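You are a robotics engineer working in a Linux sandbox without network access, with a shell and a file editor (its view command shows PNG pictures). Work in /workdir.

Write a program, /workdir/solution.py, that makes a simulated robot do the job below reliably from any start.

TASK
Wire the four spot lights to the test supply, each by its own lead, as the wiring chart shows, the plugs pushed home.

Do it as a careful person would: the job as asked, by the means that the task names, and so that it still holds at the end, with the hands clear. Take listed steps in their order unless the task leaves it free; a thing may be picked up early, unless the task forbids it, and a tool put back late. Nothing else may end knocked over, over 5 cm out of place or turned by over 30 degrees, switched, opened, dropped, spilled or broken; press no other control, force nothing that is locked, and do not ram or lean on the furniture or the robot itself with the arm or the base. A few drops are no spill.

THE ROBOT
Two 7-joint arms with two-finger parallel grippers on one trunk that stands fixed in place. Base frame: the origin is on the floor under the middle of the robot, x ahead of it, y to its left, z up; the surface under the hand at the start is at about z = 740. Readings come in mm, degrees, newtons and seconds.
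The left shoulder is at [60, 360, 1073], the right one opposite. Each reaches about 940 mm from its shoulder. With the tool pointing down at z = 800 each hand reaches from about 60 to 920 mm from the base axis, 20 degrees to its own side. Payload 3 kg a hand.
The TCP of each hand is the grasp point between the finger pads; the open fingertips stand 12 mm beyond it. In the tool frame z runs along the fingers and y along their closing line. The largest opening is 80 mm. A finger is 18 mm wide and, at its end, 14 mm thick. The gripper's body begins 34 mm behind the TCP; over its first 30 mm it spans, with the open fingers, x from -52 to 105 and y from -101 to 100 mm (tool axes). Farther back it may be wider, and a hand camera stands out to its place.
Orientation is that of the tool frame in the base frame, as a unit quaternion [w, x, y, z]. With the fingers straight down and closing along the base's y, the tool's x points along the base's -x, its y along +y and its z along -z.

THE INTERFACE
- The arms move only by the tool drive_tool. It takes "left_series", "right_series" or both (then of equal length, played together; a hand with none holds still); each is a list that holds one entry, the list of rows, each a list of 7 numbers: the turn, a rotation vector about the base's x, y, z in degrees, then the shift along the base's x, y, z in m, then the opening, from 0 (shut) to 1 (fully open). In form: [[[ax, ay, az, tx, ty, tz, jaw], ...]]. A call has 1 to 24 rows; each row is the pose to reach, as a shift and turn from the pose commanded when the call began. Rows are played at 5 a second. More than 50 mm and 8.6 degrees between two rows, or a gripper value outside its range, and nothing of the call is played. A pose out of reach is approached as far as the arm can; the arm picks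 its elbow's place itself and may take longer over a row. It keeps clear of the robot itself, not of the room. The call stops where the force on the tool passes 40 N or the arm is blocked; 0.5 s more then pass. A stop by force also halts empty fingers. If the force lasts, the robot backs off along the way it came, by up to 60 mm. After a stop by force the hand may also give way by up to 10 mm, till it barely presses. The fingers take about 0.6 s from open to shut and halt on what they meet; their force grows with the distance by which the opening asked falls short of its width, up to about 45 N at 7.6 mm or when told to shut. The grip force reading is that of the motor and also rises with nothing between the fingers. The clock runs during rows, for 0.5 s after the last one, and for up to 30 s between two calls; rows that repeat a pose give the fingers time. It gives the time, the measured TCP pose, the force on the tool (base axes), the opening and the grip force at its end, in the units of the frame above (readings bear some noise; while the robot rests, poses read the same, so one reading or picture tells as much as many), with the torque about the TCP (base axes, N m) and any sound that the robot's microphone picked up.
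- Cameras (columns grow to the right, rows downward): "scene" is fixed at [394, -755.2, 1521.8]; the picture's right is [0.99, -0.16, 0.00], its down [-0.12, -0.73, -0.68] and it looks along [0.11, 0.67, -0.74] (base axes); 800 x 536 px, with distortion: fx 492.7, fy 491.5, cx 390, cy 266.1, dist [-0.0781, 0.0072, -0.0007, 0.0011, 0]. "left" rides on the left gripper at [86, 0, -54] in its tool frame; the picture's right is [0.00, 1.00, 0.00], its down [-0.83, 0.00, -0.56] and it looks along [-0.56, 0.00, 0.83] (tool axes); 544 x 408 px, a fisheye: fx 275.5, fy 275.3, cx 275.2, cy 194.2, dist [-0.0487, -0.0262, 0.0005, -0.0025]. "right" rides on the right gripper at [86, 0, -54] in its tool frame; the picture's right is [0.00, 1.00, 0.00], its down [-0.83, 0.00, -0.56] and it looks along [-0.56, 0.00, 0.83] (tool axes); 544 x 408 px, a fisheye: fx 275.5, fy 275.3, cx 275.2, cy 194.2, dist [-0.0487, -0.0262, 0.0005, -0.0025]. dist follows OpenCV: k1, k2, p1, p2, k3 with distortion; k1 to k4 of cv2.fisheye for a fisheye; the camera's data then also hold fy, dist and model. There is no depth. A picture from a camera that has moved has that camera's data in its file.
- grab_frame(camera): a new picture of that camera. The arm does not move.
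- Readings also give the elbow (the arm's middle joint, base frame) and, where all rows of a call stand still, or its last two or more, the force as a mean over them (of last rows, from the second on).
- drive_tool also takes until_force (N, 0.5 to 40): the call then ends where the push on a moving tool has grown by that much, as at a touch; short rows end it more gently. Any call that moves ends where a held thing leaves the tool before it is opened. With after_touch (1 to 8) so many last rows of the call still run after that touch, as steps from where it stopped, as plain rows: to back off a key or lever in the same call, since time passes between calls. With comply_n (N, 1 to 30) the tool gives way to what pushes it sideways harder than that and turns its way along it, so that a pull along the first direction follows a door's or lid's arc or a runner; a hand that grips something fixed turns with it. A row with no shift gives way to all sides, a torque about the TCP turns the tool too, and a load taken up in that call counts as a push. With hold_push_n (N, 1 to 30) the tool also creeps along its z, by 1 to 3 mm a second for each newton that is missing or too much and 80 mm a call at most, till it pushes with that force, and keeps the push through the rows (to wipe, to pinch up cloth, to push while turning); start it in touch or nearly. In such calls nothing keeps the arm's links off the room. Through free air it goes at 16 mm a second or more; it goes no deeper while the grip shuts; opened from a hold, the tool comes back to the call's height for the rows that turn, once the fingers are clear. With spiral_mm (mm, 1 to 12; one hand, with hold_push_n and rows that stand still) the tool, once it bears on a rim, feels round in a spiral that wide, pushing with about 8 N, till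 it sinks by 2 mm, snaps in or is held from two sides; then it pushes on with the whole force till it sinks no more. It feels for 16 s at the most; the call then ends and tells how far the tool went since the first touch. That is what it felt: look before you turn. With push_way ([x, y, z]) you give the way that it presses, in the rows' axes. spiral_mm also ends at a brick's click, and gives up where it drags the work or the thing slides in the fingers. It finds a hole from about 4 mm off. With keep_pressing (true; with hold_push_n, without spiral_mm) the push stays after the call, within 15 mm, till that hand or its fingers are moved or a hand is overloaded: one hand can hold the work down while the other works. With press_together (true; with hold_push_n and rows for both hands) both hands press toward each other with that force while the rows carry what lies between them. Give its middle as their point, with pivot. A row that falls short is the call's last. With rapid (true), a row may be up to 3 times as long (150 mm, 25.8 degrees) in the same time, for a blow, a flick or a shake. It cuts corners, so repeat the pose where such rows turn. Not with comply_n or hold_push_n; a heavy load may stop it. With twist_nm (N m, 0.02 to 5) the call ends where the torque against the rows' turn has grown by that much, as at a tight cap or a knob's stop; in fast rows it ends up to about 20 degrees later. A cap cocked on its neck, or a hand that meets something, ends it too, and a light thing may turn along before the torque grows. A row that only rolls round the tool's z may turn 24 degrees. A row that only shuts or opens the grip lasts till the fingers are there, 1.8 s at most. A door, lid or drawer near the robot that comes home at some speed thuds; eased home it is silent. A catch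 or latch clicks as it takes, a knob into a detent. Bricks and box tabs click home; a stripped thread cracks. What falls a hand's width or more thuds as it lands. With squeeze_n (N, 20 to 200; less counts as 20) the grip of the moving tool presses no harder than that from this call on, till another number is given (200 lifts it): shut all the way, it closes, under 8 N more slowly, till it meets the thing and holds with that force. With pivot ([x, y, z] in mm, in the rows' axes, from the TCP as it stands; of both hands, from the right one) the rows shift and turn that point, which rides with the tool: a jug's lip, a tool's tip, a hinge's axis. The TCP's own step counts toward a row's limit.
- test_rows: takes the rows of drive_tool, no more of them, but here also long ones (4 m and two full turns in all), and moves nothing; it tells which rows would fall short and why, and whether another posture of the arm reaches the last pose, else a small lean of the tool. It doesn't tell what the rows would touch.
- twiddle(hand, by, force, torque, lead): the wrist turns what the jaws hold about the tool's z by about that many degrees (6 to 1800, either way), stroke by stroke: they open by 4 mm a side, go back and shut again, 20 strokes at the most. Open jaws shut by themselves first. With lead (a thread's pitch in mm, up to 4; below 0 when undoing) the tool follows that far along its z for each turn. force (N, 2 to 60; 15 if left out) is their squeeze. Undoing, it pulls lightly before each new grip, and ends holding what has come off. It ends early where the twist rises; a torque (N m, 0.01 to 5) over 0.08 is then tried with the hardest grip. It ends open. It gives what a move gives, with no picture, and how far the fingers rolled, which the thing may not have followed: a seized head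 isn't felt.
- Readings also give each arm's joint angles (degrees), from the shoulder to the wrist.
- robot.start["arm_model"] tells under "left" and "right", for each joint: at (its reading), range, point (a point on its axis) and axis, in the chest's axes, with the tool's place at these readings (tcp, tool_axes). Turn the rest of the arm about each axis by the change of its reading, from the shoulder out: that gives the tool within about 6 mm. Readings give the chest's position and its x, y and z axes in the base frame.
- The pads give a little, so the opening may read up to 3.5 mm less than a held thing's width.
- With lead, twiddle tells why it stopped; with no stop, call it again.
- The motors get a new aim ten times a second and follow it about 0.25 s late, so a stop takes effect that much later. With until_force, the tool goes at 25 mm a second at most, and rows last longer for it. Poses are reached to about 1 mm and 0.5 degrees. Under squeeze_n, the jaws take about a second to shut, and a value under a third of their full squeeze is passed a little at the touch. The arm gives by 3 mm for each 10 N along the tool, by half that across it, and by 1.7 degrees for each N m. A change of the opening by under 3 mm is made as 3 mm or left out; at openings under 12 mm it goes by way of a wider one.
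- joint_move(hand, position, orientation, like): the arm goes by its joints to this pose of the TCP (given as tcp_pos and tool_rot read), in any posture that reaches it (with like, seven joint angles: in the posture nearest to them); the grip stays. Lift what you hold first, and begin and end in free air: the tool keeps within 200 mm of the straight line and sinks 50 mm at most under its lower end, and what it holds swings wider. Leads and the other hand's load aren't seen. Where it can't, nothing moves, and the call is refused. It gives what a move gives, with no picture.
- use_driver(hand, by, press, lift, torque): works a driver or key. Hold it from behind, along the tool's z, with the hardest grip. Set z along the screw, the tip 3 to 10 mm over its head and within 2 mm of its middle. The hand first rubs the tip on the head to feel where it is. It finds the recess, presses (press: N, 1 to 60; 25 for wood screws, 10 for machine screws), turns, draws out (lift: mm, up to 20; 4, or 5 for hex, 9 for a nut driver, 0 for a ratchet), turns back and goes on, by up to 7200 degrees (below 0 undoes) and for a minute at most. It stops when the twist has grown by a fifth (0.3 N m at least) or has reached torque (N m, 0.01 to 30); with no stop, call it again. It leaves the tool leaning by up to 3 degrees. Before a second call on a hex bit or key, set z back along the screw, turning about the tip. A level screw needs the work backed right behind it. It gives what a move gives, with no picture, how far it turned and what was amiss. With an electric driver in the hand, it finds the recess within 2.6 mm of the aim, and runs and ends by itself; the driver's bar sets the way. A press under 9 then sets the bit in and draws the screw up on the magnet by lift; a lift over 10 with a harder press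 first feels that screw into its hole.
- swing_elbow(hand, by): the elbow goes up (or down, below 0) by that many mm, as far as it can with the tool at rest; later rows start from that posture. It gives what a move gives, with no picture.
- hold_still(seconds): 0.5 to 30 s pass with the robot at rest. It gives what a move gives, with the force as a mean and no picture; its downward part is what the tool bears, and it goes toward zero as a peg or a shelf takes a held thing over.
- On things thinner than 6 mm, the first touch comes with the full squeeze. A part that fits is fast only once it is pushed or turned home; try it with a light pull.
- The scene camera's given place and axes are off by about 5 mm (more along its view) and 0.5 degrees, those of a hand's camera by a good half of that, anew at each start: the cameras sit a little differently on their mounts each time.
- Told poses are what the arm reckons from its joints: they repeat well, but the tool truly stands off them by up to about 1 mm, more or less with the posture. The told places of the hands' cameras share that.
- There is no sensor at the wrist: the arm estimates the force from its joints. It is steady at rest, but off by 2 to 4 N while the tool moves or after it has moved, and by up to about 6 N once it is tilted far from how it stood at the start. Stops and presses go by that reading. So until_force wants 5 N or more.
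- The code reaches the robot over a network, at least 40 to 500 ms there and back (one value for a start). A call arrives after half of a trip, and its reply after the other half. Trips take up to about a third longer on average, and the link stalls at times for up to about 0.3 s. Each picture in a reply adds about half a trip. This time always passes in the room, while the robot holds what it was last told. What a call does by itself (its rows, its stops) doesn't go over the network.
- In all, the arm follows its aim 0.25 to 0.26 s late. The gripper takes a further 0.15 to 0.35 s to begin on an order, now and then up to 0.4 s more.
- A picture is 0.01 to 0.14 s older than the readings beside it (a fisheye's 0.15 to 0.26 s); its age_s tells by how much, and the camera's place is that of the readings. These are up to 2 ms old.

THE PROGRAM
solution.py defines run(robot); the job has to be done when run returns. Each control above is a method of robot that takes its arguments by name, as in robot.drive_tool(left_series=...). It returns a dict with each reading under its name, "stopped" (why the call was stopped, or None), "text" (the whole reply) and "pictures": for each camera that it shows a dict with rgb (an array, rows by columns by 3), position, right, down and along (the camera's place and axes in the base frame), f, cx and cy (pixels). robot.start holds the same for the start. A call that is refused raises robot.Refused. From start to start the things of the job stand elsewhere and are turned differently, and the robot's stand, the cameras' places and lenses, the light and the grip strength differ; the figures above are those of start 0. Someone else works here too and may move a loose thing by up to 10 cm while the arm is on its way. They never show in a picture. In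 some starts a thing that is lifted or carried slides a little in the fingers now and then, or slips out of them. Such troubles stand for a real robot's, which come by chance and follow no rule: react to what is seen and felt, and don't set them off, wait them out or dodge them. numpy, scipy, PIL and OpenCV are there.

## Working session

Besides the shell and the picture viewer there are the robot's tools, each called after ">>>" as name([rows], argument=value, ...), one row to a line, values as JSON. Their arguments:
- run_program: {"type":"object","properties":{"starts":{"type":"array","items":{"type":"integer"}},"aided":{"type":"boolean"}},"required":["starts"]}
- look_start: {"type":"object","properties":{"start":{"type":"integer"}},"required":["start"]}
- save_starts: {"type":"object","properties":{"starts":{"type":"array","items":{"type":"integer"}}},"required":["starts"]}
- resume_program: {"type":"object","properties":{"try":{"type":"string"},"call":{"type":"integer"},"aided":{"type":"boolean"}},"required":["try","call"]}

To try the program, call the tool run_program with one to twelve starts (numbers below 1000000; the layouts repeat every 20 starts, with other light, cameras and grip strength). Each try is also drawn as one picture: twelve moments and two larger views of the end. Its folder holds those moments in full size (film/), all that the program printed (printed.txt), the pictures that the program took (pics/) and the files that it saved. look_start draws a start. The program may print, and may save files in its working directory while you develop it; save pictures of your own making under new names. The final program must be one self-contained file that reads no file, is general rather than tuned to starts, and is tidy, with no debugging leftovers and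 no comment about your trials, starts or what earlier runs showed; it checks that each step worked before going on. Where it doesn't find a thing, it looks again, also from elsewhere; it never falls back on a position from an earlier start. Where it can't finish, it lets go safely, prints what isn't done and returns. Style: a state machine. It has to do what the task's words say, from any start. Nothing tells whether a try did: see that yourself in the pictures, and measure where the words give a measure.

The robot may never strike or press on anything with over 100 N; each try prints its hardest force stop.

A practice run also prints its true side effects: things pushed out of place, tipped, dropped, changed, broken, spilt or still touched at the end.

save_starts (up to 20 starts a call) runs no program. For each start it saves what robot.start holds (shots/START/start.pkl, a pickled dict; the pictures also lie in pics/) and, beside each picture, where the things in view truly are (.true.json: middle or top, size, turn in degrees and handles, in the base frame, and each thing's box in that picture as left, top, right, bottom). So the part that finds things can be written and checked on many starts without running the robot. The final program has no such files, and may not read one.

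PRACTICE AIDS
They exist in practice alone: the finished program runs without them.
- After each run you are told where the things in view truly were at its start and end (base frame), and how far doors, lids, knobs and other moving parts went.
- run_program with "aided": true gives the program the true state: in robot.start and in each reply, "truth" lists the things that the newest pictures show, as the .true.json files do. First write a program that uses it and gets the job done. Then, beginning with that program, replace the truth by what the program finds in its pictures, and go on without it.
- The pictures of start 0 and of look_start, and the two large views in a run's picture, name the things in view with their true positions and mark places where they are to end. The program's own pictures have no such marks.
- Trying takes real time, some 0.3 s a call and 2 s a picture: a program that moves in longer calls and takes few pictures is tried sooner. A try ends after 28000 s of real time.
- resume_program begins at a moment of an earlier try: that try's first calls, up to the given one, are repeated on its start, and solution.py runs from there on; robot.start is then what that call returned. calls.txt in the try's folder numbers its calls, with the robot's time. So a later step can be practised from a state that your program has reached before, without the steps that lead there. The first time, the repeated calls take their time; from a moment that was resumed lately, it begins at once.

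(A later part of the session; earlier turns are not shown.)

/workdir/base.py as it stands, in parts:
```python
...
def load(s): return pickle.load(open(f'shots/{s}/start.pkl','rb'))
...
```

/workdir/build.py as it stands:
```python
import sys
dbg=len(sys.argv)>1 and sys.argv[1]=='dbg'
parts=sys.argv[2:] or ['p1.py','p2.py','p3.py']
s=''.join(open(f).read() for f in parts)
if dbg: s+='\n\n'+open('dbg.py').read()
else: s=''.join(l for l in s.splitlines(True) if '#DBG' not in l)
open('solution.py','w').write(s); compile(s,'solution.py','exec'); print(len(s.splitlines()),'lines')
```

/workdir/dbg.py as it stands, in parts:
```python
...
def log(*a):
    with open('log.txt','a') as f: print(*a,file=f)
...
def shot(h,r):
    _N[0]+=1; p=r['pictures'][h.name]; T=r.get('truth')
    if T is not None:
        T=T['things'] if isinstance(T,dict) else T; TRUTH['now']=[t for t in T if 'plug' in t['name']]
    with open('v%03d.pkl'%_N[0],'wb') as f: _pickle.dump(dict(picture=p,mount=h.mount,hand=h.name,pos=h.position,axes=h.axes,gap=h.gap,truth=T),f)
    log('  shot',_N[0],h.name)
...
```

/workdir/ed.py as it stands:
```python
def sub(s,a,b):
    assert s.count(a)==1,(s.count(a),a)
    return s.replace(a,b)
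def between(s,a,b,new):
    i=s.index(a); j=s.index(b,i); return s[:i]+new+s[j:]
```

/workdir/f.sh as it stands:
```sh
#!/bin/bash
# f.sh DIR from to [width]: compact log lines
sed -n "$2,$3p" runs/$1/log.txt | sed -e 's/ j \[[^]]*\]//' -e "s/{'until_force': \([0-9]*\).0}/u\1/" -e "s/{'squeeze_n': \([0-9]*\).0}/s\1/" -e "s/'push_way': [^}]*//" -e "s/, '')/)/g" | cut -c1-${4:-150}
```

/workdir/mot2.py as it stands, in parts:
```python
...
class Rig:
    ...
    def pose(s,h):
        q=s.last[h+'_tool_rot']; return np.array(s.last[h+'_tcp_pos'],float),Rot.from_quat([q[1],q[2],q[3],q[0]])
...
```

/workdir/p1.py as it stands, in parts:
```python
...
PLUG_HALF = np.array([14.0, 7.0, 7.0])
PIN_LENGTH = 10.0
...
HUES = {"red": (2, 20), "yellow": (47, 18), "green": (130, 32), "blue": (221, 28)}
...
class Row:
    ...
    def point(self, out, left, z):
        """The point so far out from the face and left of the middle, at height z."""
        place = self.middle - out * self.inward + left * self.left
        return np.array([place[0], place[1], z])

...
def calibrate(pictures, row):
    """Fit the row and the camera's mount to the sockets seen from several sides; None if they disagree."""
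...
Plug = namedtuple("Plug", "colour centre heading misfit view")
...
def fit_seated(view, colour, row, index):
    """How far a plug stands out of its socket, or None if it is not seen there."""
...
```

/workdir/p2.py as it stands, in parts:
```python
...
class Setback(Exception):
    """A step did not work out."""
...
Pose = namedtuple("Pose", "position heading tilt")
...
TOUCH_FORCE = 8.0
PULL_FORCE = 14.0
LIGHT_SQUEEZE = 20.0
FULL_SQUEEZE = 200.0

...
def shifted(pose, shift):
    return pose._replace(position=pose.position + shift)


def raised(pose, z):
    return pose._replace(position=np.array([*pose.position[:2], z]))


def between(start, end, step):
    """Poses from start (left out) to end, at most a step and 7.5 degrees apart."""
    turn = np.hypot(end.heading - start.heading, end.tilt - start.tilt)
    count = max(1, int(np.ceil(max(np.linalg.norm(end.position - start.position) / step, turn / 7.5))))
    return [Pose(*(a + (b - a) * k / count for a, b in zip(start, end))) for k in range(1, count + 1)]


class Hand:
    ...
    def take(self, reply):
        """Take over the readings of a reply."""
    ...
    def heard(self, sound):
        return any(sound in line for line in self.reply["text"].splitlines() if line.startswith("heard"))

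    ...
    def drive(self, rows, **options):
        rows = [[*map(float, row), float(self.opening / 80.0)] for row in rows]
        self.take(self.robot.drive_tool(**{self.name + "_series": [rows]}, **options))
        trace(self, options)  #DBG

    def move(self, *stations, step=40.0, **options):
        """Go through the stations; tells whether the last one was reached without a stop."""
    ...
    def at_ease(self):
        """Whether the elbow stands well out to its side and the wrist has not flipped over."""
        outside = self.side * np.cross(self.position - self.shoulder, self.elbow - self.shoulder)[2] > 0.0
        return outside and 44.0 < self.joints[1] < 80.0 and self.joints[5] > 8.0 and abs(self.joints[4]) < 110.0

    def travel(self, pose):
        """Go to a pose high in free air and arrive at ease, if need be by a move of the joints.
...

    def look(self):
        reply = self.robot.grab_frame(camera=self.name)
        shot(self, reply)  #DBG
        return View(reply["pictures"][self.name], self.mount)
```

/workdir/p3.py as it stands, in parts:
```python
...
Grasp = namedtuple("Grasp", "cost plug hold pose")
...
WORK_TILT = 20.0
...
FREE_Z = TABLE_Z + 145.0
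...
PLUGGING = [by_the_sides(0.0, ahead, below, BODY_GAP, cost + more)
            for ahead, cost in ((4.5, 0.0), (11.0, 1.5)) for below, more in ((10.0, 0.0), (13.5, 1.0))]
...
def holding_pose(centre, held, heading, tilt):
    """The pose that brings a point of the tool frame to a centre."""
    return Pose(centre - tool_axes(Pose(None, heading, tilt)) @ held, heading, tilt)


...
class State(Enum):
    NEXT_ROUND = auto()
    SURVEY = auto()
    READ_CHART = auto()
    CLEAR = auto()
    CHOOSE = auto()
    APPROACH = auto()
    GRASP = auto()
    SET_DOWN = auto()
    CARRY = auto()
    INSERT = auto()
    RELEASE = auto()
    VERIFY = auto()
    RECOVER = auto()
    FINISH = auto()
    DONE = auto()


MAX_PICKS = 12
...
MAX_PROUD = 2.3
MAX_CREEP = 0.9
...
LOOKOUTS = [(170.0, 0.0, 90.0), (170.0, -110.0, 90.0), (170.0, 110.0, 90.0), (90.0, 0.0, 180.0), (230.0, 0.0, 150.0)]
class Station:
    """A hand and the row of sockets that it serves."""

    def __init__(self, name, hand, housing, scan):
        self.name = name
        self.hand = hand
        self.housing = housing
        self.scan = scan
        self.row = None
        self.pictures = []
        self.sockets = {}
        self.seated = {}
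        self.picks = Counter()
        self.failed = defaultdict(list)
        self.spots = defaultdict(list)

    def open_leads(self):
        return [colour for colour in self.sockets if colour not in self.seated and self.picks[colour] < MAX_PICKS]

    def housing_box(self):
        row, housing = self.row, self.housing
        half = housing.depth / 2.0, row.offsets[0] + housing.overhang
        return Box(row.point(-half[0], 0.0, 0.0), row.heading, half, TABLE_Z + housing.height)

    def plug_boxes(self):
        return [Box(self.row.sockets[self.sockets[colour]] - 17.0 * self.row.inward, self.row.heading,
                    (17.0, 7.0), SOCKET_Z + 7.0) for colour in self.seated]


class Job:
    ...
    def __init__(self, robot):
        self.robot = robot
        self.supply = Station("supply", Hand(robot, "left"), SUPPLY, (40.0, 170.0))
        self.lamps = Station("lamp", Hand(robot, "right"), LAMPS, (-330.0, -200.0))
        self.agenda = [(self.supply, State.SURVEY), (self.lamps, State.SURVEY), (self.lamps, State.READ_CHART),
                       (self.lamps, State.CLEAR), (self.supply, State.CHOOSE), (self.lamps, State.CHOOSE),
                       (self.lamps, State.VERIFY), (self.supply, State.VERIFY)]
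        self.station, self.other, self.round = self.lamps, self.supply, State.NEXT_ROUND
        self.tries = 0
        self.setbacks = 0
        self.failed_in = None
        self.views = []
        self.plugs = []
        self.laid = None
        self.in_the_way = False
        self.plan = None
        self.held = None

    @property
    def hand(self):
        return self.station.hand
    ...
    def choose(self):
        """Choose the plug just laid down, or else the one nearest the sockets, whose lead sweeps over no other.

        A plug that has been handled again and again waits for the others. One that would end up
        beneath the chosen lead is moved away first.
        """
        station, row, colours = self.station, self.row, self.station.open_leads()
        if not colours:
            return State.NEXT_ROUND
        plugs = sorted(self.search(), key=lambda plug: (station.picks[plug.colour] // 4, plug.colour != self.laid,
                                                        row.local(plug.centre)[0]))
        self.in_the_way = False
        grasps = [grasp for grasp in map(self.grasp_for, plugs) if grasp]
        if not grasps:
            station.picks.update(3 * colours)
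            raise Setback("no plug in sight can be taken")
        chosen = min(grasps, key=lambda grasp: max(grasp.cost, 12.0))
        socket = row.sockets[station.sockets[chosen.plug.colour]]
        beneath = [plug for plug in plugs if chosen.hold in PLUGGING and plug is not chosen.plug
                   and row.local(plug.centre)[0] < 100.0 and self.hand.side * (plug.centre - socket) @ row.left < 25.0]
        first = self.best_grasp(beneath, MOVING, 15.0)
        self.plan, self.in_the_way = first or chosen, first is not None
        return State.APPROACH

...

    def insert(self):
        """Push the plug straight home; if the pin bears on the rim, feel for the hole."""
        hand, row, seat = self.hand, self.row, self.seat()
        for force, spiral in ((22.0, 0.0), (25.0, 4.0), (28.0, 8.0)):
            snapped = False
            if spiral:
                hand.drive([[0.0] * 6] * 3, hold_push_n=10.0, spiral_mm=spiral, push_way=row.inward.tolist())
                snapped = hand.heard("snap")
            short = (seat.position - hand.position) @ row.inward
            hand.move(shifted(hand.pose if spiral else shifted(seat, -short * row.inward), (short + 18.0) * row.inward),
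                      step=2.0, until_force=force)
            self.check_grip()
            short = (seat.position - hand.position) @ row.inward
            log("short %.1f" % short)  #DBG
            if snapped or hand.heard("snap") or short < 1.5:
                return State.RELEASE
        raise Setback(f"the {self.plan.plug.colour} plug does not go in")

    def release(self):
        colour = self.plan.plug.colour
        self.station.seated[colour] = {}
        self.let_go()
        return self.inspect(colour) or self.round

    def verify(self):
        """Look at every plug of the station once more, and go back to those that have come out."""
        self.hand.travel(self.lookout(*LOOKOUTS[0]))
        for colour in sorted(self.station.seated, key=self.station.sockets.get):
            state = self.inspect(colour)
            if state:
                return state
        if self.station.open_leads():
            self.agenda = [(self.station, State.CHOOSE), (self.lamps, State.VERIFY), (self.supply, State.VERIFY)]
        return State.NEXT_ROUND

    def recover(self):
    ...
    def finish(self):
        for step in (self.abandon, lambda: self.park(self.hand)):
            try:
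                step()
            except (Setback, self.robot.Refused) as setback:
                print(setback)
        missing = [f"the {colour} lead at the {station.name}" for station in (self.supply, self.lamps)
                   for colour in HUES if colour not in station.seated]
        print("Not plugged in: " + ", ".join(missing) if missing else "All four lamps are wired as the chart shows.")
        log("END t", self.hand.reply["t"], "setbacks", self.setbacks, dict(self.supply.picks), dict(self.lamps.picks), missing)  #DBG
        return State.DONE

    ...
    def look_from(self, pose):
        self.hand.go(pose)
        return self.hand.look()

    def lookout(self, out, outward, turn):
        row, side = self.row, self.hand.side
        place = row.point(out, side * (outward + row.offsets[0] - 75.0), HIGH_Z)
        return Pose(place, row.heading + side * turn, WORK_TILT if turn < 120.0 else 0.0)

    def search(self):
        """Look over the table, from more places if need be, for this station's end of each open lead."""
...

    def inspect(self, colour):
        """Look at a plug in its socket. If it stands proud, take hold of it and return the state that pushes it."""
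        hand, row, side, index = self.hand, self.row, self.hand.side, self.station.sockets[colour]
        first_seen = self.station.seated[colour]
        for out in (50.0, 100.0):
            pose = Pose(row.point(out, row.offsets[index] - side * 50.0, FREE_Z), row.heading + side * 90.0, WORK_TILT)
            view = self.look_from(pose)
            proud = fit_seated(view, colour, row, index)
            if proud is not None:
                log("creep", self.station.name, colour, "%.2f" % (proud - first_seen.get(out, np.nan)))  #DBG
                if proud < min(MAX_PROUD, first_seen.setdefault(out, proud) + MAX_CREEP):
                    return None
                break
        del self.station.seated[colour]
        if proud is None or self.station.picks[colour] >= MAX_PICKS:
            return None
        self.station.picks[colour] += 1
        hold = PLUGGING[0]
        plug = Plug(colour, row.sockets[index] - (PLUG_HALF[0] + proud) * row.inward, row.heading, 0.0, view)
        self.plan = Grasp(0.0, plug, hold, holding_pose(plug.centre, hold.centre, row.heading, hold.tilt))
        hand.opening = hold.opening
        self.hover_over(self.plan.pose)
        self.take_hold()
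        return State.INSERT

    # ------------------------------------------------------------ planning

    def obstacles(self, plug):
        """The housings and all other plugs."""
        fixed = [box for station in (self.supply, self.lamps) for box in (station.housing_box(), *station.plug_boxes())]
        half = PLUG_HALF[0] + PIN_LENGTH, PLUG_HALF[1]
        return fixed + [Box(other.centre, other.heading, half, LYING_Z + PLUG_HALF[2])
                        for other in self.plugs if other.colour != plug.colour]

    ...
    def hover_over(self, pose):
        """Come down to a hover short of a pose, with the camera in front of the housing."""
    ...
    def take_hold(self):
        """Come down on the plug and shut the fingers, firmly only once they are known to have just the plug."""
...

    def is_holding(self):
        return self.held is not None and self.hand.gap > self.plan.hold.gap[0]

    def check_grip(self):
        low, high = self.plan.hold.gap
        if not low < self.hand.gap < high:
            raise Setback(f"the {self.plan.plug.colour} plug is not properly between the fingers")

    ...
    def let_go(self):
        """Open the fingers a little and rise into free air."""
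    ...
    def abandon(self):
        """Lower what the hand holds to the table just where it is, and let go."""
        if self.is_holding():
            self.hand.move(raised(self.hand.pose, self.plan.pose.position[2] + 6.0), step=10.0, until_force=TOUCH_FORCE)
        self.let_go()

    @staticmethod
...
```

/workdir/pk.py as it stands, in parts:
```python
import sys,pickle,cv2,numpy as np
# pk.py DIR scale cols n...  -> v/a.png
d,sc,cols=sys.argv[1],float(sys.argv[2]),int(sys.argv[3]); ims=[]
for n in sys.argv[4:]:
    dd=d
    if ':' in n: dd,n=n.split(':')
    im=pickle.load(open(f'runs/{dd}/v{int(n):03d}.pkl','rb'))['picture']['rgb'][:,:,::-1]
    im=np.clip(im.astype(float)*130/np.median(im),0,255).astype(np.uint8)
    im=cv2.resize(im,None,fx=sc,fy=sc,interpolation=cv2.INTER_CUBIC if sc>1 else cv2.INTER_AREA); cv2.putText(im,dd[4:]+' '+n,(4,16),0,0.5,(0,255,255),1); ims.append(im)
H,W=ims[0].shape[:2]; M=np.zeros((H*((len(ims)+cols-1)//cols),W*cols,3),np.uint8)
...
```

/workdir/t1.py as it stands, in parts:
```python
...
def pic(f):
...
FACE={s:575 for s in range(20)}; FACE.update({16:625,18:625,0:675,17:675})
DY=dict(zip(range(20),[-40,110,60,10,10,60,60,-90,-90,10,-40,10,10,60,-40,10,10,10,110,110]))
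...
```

```bash
cd /workdir && python3 pk.py 023_start144 0.75 4 44 47 49 50 56 62 76 84 91 92 100 105; n=$(grep -n "passed its limit" runs/023_start144/log.txt | cut -d: -f1); ./f.sh 023_start144 $((n-9)) $((n+2)) 200
```

```text
  .r t480 [440.4, -237.3, 780.2] h-87.5 t19.7 F [0, 1, 0] g 25.2 N0 e234 u10  
== GRASP lamp blue
  .r t481 [440.4, -245.1, 758.2] h-87.4 t20.3 F [-1, -1, 1] g 25.6 N1 e235 u8  
  .r t483 [440.2, -244.9, 758.0] h-87.5 t20.4 F [0, -1, 1] g 13.6 N17 e235 s20  
  .r t485 [440.2, -244.9, 758.1] h-87.5 t20.4 F [-1, 0, -1] g 18.0 N1 e235 s200  
  .r t486 [440.3, -244.8, 758.2] h-87.4 t20.3 F [-1, 0, 0] g 13.4 N27 e235   
== SET_DOWN lamp blue
spot [164.0, -8.0, 751.0]
  .r t489 [409.6, -252.0, 792.3] h-95.1 t19.8 F [2, 3, -1] g 13.4 N27 e237 u14  
  .r t492 [408.9, -253.3, 762.1] h-95.0 t19.9 F [-1, 3, -1] g 15.0 N27 e240 u8 stopped in row 4 (right hand): the force on the tool passed its limit at 40 N (the readings are from after the 
  .r t493 [408.9, -253.2, 762.2] h-94.9 t19.8 F [-2, 2, -1] g 25.0 N0 e240   
  .r t495 [423.6, -243.2, 884.9] h-95.0 t19.7 F [-1, 1, -1] g 25.0 N0 e230   
```

View /workdir/v/a.png

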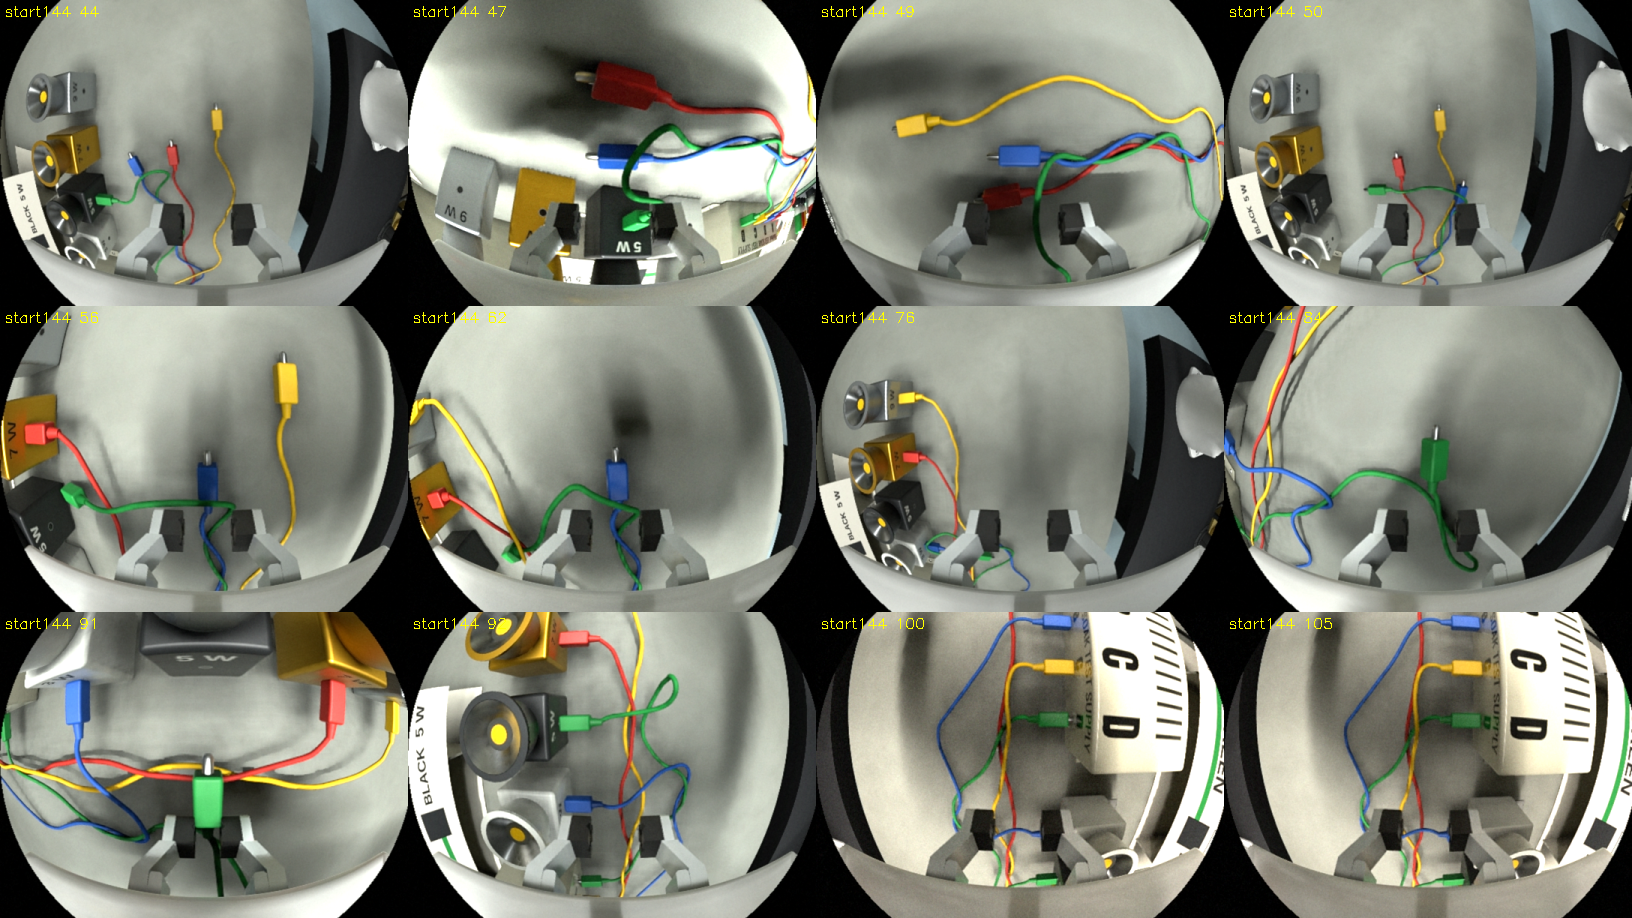

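```bash
cd /workdir && cat > g.sh <<'E'
#!/bin/bash
# g.sh DIR from to : story of a run
sed -n "$2,$3p" runs/$1/log.txt | grep -E "^(==|!!|found|spot|plan|  shot|short|held)|pop|limit" | grep -v -E "== (GRASP|CARRY|INSERT|CHOOSE|SET_DOWN|RECOVER|NEXT|RELEASE|APPROACH)" | sed -e 's/ j \[[^]]*\]//' -e "s/, '')/)/g" -e 's/  shot /#/' -e 's/ right$//' -e 's/ left$//' -e 's/\.0\b//g' -e "s/'//g" -e 's/== //' -e 's/, /,/g' -e 's/ bleed.*//' | cut -c1-130 | tr '\n' '|'; echo
E
chmod +x g.sh; ./g.sh 023_start144 40 275; echo; ./g.sh 018_start144 200 400;  grep -n -A22 "shot 91" runs/023_start144/log.txt | cut -d- -f1 | head -1; n=$(grep -n "shot 91" runs/023_start144/log.txt | cut -d: -f1); ./f.sh 023_start144 $n $((n+15)) 190
```

```text
READ_CHART lamp None|#15|CLEAR lamp None|#16|found [(blue,[42,-72],-84,0.16),(red,[102,-209],-84,0.16),(yellow,[183,-75],-91,0.16),(green,[47,-206],-88,0.17)]|#17|found [(yellow,[189,85],89,0.16),(blue,[34,56],85,0.17),(red,[158,-53],95,0.19),(green,[46,-82],91,0.19)]|#18|plan blue cost 3.1 -90 20 [0,0,16]|spot [128,36,751]|#19|found [(blue,[129,41],115,0.15),(yellow,[189,85],89,0.15),(green,[78,-85],110,0.18),(red,[158,-53],95,0.19)]|#20|plan green cost 6.3 -90 47 [0,0,16]|spot [134,-155,751]|#21|found [(blue,[128,35],95,0.15),(yellow,[189,85],89,0.16),(green,[148,-151],123,0.16),(red,[159,-50],95,0.18)]|#22|plan blue cost -0 0 20 [1,0,11]|#23|held blue ahead -0.2 pitch -2.4|short 0.7|#24|#25|found [(yellow,[189,85],89,0.16),(red,[159,-50],95,0.18),(green,[167,-97],112,0.18)]|#26|plan red cost 3.3 0 20 [-0,0,14]|#27|held red ahead 0.2 pitch -1.5|short 0.5|#28|#29|found [(yellow,[189,85],89,0.16),(green,[162,-77],102,0.28)]|#30|found [(green,[162,-76],104,0.15),(yellow,[189,85],89,0.16)]|#31|plan green cost 0.9 0 20 [1,0,11]|#32|held green ahead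 0.5 pitch -4.8|short 1.1|#33|#34|found [(yellow,[189,85],89,0.14)]|#35|plan yellow cost 0 0 20 [1,0,11]|#36|held yellow ahead -0.2 pitch -0.9|short 0.6|#37|#38|found [(green,[54,-151],-75,0.16),(yellow,[183,-75],-87,0.16),(red,[121,-24],-85,0.16),(blue,[62,-10],-62,0.18)]|#39|plan green cost 3.2 -90 -22 [0,0,16]|spot [128,-138,751]|#40|found [(green,[130,-138],-96,0.14),(blue,[61,-8],-63,0.16),(yellow,[182,-73],-87,0.16),(red,[120,-23],-85,0.19)]|#41|plan green cost -0 0 20 [1,0,11]|#42|

short -6|#33|found [(yellow,[189,86],89,0.16)]|#34|plan yellow cost 0 0 20 [1,0,11]|#35|held yellow ahead -0.2 pitch -1.7|short 0.4|#36|found [(blue,[75,-8],-65,0.15),(green,[55,-151],-74,0.16),(yellow,[182,-75],-87,0.16),(red,[136,-12],-84,0.16)]|#37|plan blue cost 3.7 -90 -22 [0,0,16]|spot [176,41,751]|#38|found [(green,[59,-139],-74,0.16),(yellow,[182,-75],-84,0.16),(red,[135,-10],-84,0.16),(blue,[190,17],-114,0.16)]|#39|plan green cost 3.2 -90 -22 [0,0,16]|spot [128,-137,751]|#40|found [(green,[131,-137],-93,0.16),(yellow,[182,-74],-83,0.16),(blue,[191,18],-114,0.16),(red,[136,-8],-83,0.25)]|#41|plan green cost -0 0 20 [1,0,11]|#42|held green ahead 1.2 pitch -0.8|short -8.3|#43|found [(blue,[191,14],-114,0.15),(yellow,[183,-76],-83,0.15),(red,[136,-10],-84,0.16)]|#44|plan red cost 0.6 0 20 [1,0,11]|#45|held red ahead 1 pitch -1.5|short -8.2|#46|found [(blue,[183,2],-132,0.15),(yellow,[183,-75],-83,0.16)]|#47|plan yellow cost 0.1 0 20 [1,0,11]|#48|held yellow ahead 1 pitch 0.6|short -2.7|#49|found [(blue,[129,-19],-113,0.19)]|#50|plan blue cost -0.1 0 20 [1,0,11]|#51|held blue ahead 1.8 pitch -2.1|short -1.5|VERIFY lamp None|#52|#53|#54|#55|VERIFY supply None|
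667:  shot 91 right
  shot 91 right
held green ahead 6.8 pitch -5.4 bleed -1.05 
  .r t789 [524.9, -196.7, 789.3] h-0.2 t25.3 F [-1, 1, 0] g 12.8 N27 e262 u14  
== INSERT lamp green
  .r t792 [536.7, -196.2, 789.1] h-0.3 t25.2 F [-2, 1, 0] g 12.8 N27 e262 u22 TOUCH 
short 4.6
  .r t809 [540.1, -197.3, 794.5] h0.2 t25.1 F [-8, 4, -2] g 13.2 N27 e248 {'hold_push_n': 10.0, 'spiral_mm': 4.0, }  ['the right tool went since the first touch: [3.3, -1.3, 5.4]']
  .r t812 [544.4, -196.7, 795.1] h0.5 t25.2 F [-4, 2, 1] g 13.2 N27 e249 u25 TOUCH 
short -3.1
== RELEASE lamp green
  .r t813 [545.1, -199.1, 794.1] h-0.1 t25.2 F [-2, 1, 0] g 25.2 N0 e248   
  .r t815 [532.6, -201.2, 884.0] h-0.6 t25.7 F [1, 1, 0] g 25.2 N0 e234   
  .r t818 [524.9, -148.1, 884.9] h-90.3 t20.0 F [-1, 0, -1] g 25.2 N0 e180   
  shot 92 right
seated green proud -0.9 misfit 0.11 
creep lamp green nan
```

```bash
cd /workdir && python3 - <<'E'
import glob,re,numpy as np
n=ns=0
for f in sorted(glob.glob('runs/01[3-9]_*/log.txt')+glob.glob('runs/023_*/log.txt')):
    t=open(f).read()
    for m in re.finditer(r'== INSERT (\w+ \w+)\n(.*?)== (\w+)',t,re.S):
        n+=1
        if 'snap' not in m.group(2): print(f[5:-8],m.group(1),re.findall(r'short (\S+)',m.group(2)),m.group(3))
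        elif len(re.findall('short',m.group(2)))>1: print('   multi',f[5:-8],m.group(1),re.findall(r'short (\S+)',m.group(2)))
print(n)
R=[]
for f in sorted(glob.glob('runs/023_*/log.txt')):
    L=open(f).read().split('\n'); base={}
    for i,l in enumerate(L):
        if l.startswith('creep'):
            _,st,c,v=l.split(); e=int(re.search(r' e(-?\d+)',L[i-3]).group(1))
            if v=='nan': base[st,c]=e
            else: R.append((e-base[st,c],float(v)))
R=np.array(R); R=R[abs(R[:,1])<4]
for lo,hi in ((0,15),(15,40),(40,80),(80,999)):
    k=(abs(R[:,0])>=lo)&(abs(R[:,0])<hi); print(lo,hi,k.sum(),R[k,1].mean().round(2),R[k,1].std().round(2))
E
```

```text
013_start52 lamp green ['8.2', '8.1', '7.7'] RECOVER
013_start52 lamp green ['9.3', '7.5', '6.3'] RECOVER
   multi 013_start87 supply yellow ['6.2', '1.3']
   multi 016_start105 lamp blue ['12.6', '3.6']
016_start110 supply red ['6.6', '6.3', '5.9'] RECOVER
016_start116 supply red ['6.5', '5.2', '5.1'] RECOVER
   multi 016_start116 supply red ['1.7', '0.4']
   multi 016_start116 supply blue ['4.0', '1.7']
   multi 016_start116 supply yellow ['11.5', '2.0']
   multi 017_start131 supply green ['11.8', '2.2']
   multi 017_start131 supply blue ['10.5', '1.3']
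   multi 017_start131 supply yellow ['11.0', '1.2']
   multi 017_start131 supply red ['10.7', '1.0']
   multi 017_start132 supply blue ['11.2', '1.6']
   multi 017_start132 supply green ['11.6', '2.1']
   multi 017_start132 supply red ['11.5', '1.9']
   multi 017_start132 supply yellow ['11.7', '1.9']
   multi 019_start144 supply green ['10.9', '0.8']
023_start144 lamp green ['4.6', '-3.1'] RELEASE
023_start144 supply green ['0.8'] RELEASE
023_start147 lamp green ['0.2'] RELEASE
023_start147 lamp green ['0.3'] RELEASE
023_start147 lamp red ['-0.5'] RELEASE
023_start152 supply green ['1.8', '1.6', '-2.2'] RELEASE
023_start152 supply blue ['1.3'] RELEASE
   multi 023_start153 supply red ['11.2', '1.7']
321
0 15 21 0.09 0.68
15 40 37 0.07 0.53
40 80 13 0.34 0.37
80 999 3 0.44 0.44
```

```bash
cd /workdir && python3 - <<'E'
import glob,re,numpy as np
from t1 import FACE,DY
for f in sorted(glob.glob('runs/01[3-9]_*/log.txt')+glob.glob('runs/023_*/log.txt')):
    t=open(f).read(); s=int(f.split('start')[1][:-8])%20
    cal=[np.array([float(x) for x in l.split('] [')[1].split(']')[0].split()]) for l in re.findall(r'^calibrate.*',t,re.M)]
    if len(cal)<2: continue
    rms=re.findall(r'^calibrate.*\] (\S+)$',t,re.M)
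    out={'supply':[],'lamp':[]}; multi={'supply':0,'lamp':0}
    for m in re.finditer(r'== CARRY (\w+) (\w+)\n((?:(?!== (?:RECOVER|CHOOSE)).)*?)== RELEASE[^\n]*\n([^\n]*)',t,re.S):
        P=re.findall(r'\.[lr] t\d+ \[([^\]]*)\]',m.group(3)); a=np.array(eval(P[1])); b=np.array(eval(P[-1]))
        out[m.group(1)].append((b-a)[1:]); multi[m.group(1)]+=len(re.findall('short',m.group(3)))>1
    row=f[5:-8]+' '
    for k,st in enumerate(out):
        e=cal[k][6:9]-[FACE[s],DY[s]+(75,-248)[k],780]
        if out[st]: row+=' | %s err %s rms %s slid %s m%d'%(st[0],e.round(1).tolist(),rms[k],np.mean(out[st],0).round(1).tolist(),multi[st])
    if max(abs(cal[k][8]-780) for k in (0,1))>1.3 or sum(multi.values()): print(row)
E
```

```text
013_start87  | s err [0.8, 0.5, 1.1] rms 0.35 slid [0.3, -0.8] m1 | l err [-0.2, -0.2, 0.6] rms 0.59 slid [0.4, -0.6] m0
016_start102  | s err [-0.9, -0.2, 0.3] rms 0.94 slid [-0.3, -0.1] m0 | l err [-0.7, -1.1, 2.0] rms 0.69 slid [0.8, -1.6] m0
016_start105  | s err [0.8, -0.1, 0.1] rms 0.68 slid [0.3, -0.0] m0 | l err [0.6, -0.2, 0.9] rms 0.55 slid [0.8, -2.1] m1
016_start116  | s err [-0.7, 2.1, 2.5] rms 0.71 slid [-1.8, -2.0] m3 | l err [-0.4, 1.1, 0.9] rms 0.98 slid [0.3, -0.6] m0
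017_start127  | s err [0.2, 0.9, 1.6] rms 0.6 slid [-0.7, -0.6] m0 | l err [0.1, -0.7, 0.4] rms 0.6 slid [0.7, -0.5] m0
017_start130  | s err [-0.2, -0.7, 1.4] rms 0.51 slid [0.6, -0.9] m0 | l err [-0.5, 0.4, 1.5] rms 0.68 slid [-0.2, -1.0] m0
017_start131  | s err [0.5, -1.1, 2.3] rms 0.61 slid [1.3, -1.6] m4 | l err [-0.9, 0.4, 0.6] rms 0.39 slid [0.2, -0.5] m0
017_start132  | s err [0.0, 0.0, 3.3] rms 1.23 slid [0.4, -2.7] m4 | l err [0.2, -0.2, 0.8] rms 0.83 slid [-0.3, -1.1] m0
019_start144  | s err [-0.3, -1.0, -0.6] rms 0.71 slid [0.8, -0.0] m1 | l err [-0.9, -0.2, 0.0] rms 0.76 slid [0.1, -4.3] m0
023_start144  | s err [-0.7, 0.4, 0.6] rms 0.72 slid [-0.4, -0.5] m0 | l err [-1.1, 0.1, -0.1] rms 0.53 slid [0.2, 1.5] m1
023_start153  | s err [-0.3, 1.0, 2.6] rms 0.8 slid [-0.2, -1.8] m1 | l err [0.5, 0.4, 0.3] rms 0.81 slid [0.0, -0.6] m0
```

```bash
cd /workdir && python3 - <<'E'
import glob,re,numpy as np,pickle
R=[]
for d in sorted(glob.glob('runs/01[3-9]_*')+glob.glob('runs/023_*')):
    try: t=open(d+'/log.txt').read()
    except: continue
    cal=re.findall(r'^calibrate.*\] \[(.*)\] (\S+)$',t,re.M)
    if len(cal)<2: continue
    C=[l.split() for l in open(d+'/calls.txt')]
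    g=np.mean([float(b[1])-float(a[1]) for a,b in zip(C,C[1:]) if b[3]=='grab_frame'])
    P=[pickle.load(open(d+'/v%03d.pkl'%n,'rb'))['picture'] for n in (3,4,5,6,7)]
    R.append((g,np.mean([p.get('age_s',0) for p in P]),float(cal[0][1]),float(cal[1][1]),float(cal[0][0].split()[8])-780,float(cal[1][0].split()[8])-780))
R=np.array(sorted(R)); np.set_printoptions(suppress=True,linewidth=200)
for part in np.array_split(R,5): print(len(part),part.mean(0).round(2),part.std(0)[4:].round(2))
print(list(P[0]))
E
```

```text
8 [0.06 0.21 0.75 0.7  1.32 0.43] [0.93 0.5 ]
8 [0.1  0.21 0.93 0.69 0.96 0.67] [0.96 0.67]
8 [0.13 0.2  0.9  0.68 0.24 0.1 ] [0.52 0.3 ]
8 [0.21 0.21 0.58 0.58 0.47 0.49] [0.57 0.15]
7 [0.42 0.21 0.28 0.29 0.52 0.31] [0.26 0.19]
['position', 'right', 'down', 'along', 'f', 'cx', 'cy', 'fy', 'dist', 'model', 'age_s', 'rgb']
```

```bash
cd /workdir && python3 - <<'E'
from ed import *
s=open('p2.py').read()
s=between(s,"    def look(self):","        shot(self, reply)",'''    def look(self):
        """A picture, taken once the arm has come to rest."""
        aim = self.aim
        self.take(self.robot.hold_still(seconds=0.5))
        self.aim = aim
        reply = self.robot.grab_frame(camera=self.name)
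''')
open('p2.py','w').write(s)
s=open('p3.py').read()
s=sub(s,"    RELEASE = auto()\n","    PRESS = auto()\n    RELEASE = auto()\n")
s=sub(s,"        self.held = None\n\n    @property","        self.held = None\n        self.home = False\n\n    @property")
s=sub(s,"(plug.centre - socket) @ row.left < 25.0]","(plug.centre - socket) @ row.left < 90.0]")
s=between(s,"    def insert(self):","    def verify(self):",'''    def insert(self):
        """Push the plug straight in till it snaps; if the pin bears on the rim, feel for the hole."""
        hand, row, seat = self.hand, self.row, self.seat()
        self.home = False
        for spiral in (0.0, 4.0, 8.0):
            start = shifted(seat, (hand.position - seat.position) @ row.inward * row.inward)
            if spiral:
                hand.drive([[0.0] * 6] * 3, hold_push_n=10.0, spiral_mm=spiral, push_way=row.inward.tolist())
                self.home, start = hand.heard("snap"), hand.pose
            short = self.push(start)
            self.home |= hand.heard("snap")
            if self.home or short < PIN_LENGTH / 2.0:
                return State.RELEASE
        raise Setback(f"the {self.plan.plug.colour} plug does not go in")

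    def press(self):
        """Take hold of a plug that stands in its socket and push it home."""
        self.station.picks[self.plan.plug.colour] += 1
        self.hand.opening = self.plan.hold.opening
        self.hover_over(self.plan.pose)
        self.take_hold()
        self.push(self.hand.pose)
        self.home = True
        return State.RELEASE

    def release(self):
        """Let go of the plug and look at it. One that has not snapped is pressed once more."""
        colour = self.plan.plug.colour
        self.station.seated[colour] = {}
        self.let_go()
        if not self.hand.at_ease():
            self.hand.travel(self.lookout(*LOOKOUTS[0]))
        return State.PRESS if self.needs_pressing(colour, not self.home) else self.round

''')
s=sub(s,"""            state = self.inspect(colour)
            if state:
                return state
""","""            if self.needs_pressing(colour):
                return State.PRESS
""")
s=between(s,"    def inspect(self, colour):","    # ------------------------------------------------------------ planning",'''    def needs_pressing(self, colour, in_doubt=False):
        """Look at a plug in its socket. Unless it is home it counts as open again; if it is there, plan to press it."""
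        station, row, side, index = self.station, self.row, self.hand.side, self.station.sockets[colour]
        first_seen = station.seated[colour]
        for out in (50.0, 100.0):
            place = row.point(out, row.offsets[index] - side * 50.0, FREE_Z)
            view = self.look_from(Pose(place, row.heading + side * 90.0, WORK_TILT))
            proud = fit_seated(view, colour, row, index)
            if proud is not None:
                log("creep", self.station.name, colour, "%.2f" % (proud - first_seen.get(out, np.nan)))  #DBG
                if not in_doubt and proud < min(MAX_PROUD, first_seen.setdefault(out, proud) + MAX_CREEP):
                    return False
                break
        del station.seated[colour]
        if proud is None or station.picks[colour] >= MAX_PICKS:
            return False
        hold = PLUGGING[0]
        plug = Plug(colour, row.sockets[index] - (PLUG_HALF[0] + proud) * row.inward, row.heading, 0.0, view)
        self.plan = Grasp(0.0, plug, hold, holding_pose(plug.centre, hold.centre, row.heading, hold.tilt))
        return True

''')
s=sub(s,"    def is_holding(self):",'''    def push(self, start):
        """Push the held plug toward its seat along the line through a pose; tells by how much it stays short."""
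        hand, inward, seat = self.hand, self.row.inward, self.seat()
        hand.move(shifted(start, ((seat.position - start.position) @ inward + 18.0) * inward),
                  step=2.0, until_force=PUSH_FORCE)
        self.check_grip()
        log("short %.1f" % ((seat.position - hand.position) @ inward))  #DBG
        return (seat.position - hand.position) @ inward

    def is_holding(self):''')
open('p3.py','w').write(s)
s=open('p2.py').read()
s=sub(s,"PULL_FORCE = 14.0\n","PULL_FORCE = 14.0\nPUSH_FORCE = 23.0\n")
open('p2.py','w').write(s)
E
python3 build.py dbg; grep -n -A14 "def recover" p3.py
```

```text
1247 lines
420:    def recover(self):
421-        """Get clear after a setback, laying down what the hand holds, and take the round up again."""
422-        hand = self.hand
423-        hand.take(self.robot.hold_still(seconds=0.5))
424-        if self.plan:
425-            self.station.failed[self.plan.plug.colour].append(self.plan.hold)
426-        if self.is_holding() and self.failed_in in (State.CARRY, State.INSERT):
427-            if self.row.local(hand.position)[0] < 60.0:
428-                hand.move(shifted(hand.pose, -25.0 * self.row.inward), step=8.0, until_force=PULL_FORCE)
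429-            return State.SET_DOWN
430-        self.abandon()
431-        return self.round
432-
433-    def finish(self):
434-        for step in (self.abandon, lambda: self.park(self.hand)):
```

```bash
cd /workdir && python3 - <<'E'
from ed import *
s=open('p3.py').read()
s=sub(s,"        self.home = False\n\n    @property","\n    @property")
s=sub(s,"        self.seated = {}\n","        self.seated = {}\n        self.loose = set()\n")
s=sub(s,'''    """A hand and the row of sockets that it serves."""
''','''    """A hand and the row of sockets that it serves.

    By the leads' colours, it keeps: the socket to use; for a seated plug, how far out it first seemed
    from each viewpoint; the seated plugs not known to be home; and what has been tried with each plug.
    """
''')
s=between(s,"    def insert(self):","    def verify(self):",'''    def insert(self):
        """Push the plug straight in till it snaps; if the pin bears on the rim, feel for the hole."""
        hand, row, seat, colour = self.hand, self.row, self.seat(), self.plan.plug.colour
        start, snapped = shifted(seat, (hand.position - seat.position) @ row.inward * row.inward), False
        for spiral in (0.0, 4.0, 8.0):
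            if spiral:
                hand.drive([[0.0] * 6] * 3, hold_push_n=10.0, spiral_mm=spiral, push_way=row.inward.tolist())
                start, snapped = hand.pose, hand.heard("snap")
            short = self.push(start)
            if snapped or hand.heard("snap"):
                return State.RELEASE
            if short < PIN_LENGTH / 2.0:
                self.station.loose.add(colour)
                return State.RELEASE
        raise Setback(f"the {colour} plug does not go in")

    def press(self):
        """Take hold of a plug that stands in its socket and push it home."""
        colour = self.plan.plug.colour
        self.station.picks[colour] += 1
        self.hand.opening = self.plan.hold.opening
        self.hover_over(self.plan.pose)
        self.take_hold()
        self.push(self.hand.pose)
        self.station.loose.discard(colour)
        return State.RELEASE

    def release(self):
        """Let go of the plug and see how it stands."""
        colour = self.plan.plug.colour
        self.station.seated[colour] = {}
        self.let_go()
        if not self.hand.at_ease():
            self.hand.travel(self.lookout(*LOOKOUTS[0]))
        return State.PRESS if self.needs_pressing(colour) else self.round

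''')
s=between(s,"    def needs_pressing(self","    # ------------------------------------------------------------ planning",'''    def needs_pressing(self, colour):
        """Look at a seated plug. If it has gone, its lead is open again; if it is loose, plan to press it."""
        station, row, side, index = self.station, self.row, self.hand.side, self.station.sockets[colour]
        for out in (50.0, 100.0):
            place = row.point(out, row.offsets[index] - side * 50.0, FREE_Z)
            view = self.look_from(Pose(place, row.heading + side * 90.0, WORK_TILT))
            proud = fit_seated(view, colour, row, index)
            if proud is not None:
                break
        else:
            del station.seated[colour]
            station.loose.discard(colour)
            return False
        log("creep", station.name, colour, "%.2f" % (proud - station.seated[colour].get(out, np.nan)))  #DBG
        if proud > min(MAX_PROUD, station.seated[colour].setdefault(out, proud) + MAX_CREEP):
            station.loose.add(colour)
        if colour not in station.loose or station.picks[colour] >= MAX_PICKS:
            return False
        hold = min(PLUGGING, key=station.failed[colour].count)
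        plug = Plug(colour, row.sockets[index] - (PLUG_HALF[0] + proud) * row.inward, row.heading, 0.0, view)
        self.plan = Grasp(0.0, plug, hold, holding_pose(plug.centre, hold.centre, row.heading, hold.tilt))
        return True

''')
s=sub(s,"for colour in HUES if colour not in station.seated]","for colour in HUES if colour not in station.seated or colour in station.loose]")
s=sub(s,"""        if self.is_holding():
            self.hand.move(raised(self.hand.pose, self.plan.pose.position[2] + 6.0), step=10.0, until_force=TOUCH_FORCE)
""","""        if self.is_holding():
            low = min(self.hand.position[2], self.plan.pose.position[2] + 6.0)
            self.hand.move(raised(self.hand.pose, low), step=10.0, until_force=TOUCH_FORCE)
""")
open('p3.py','w').write(s)
E
python3 build.py dbg
```

```text
1256 lines
```

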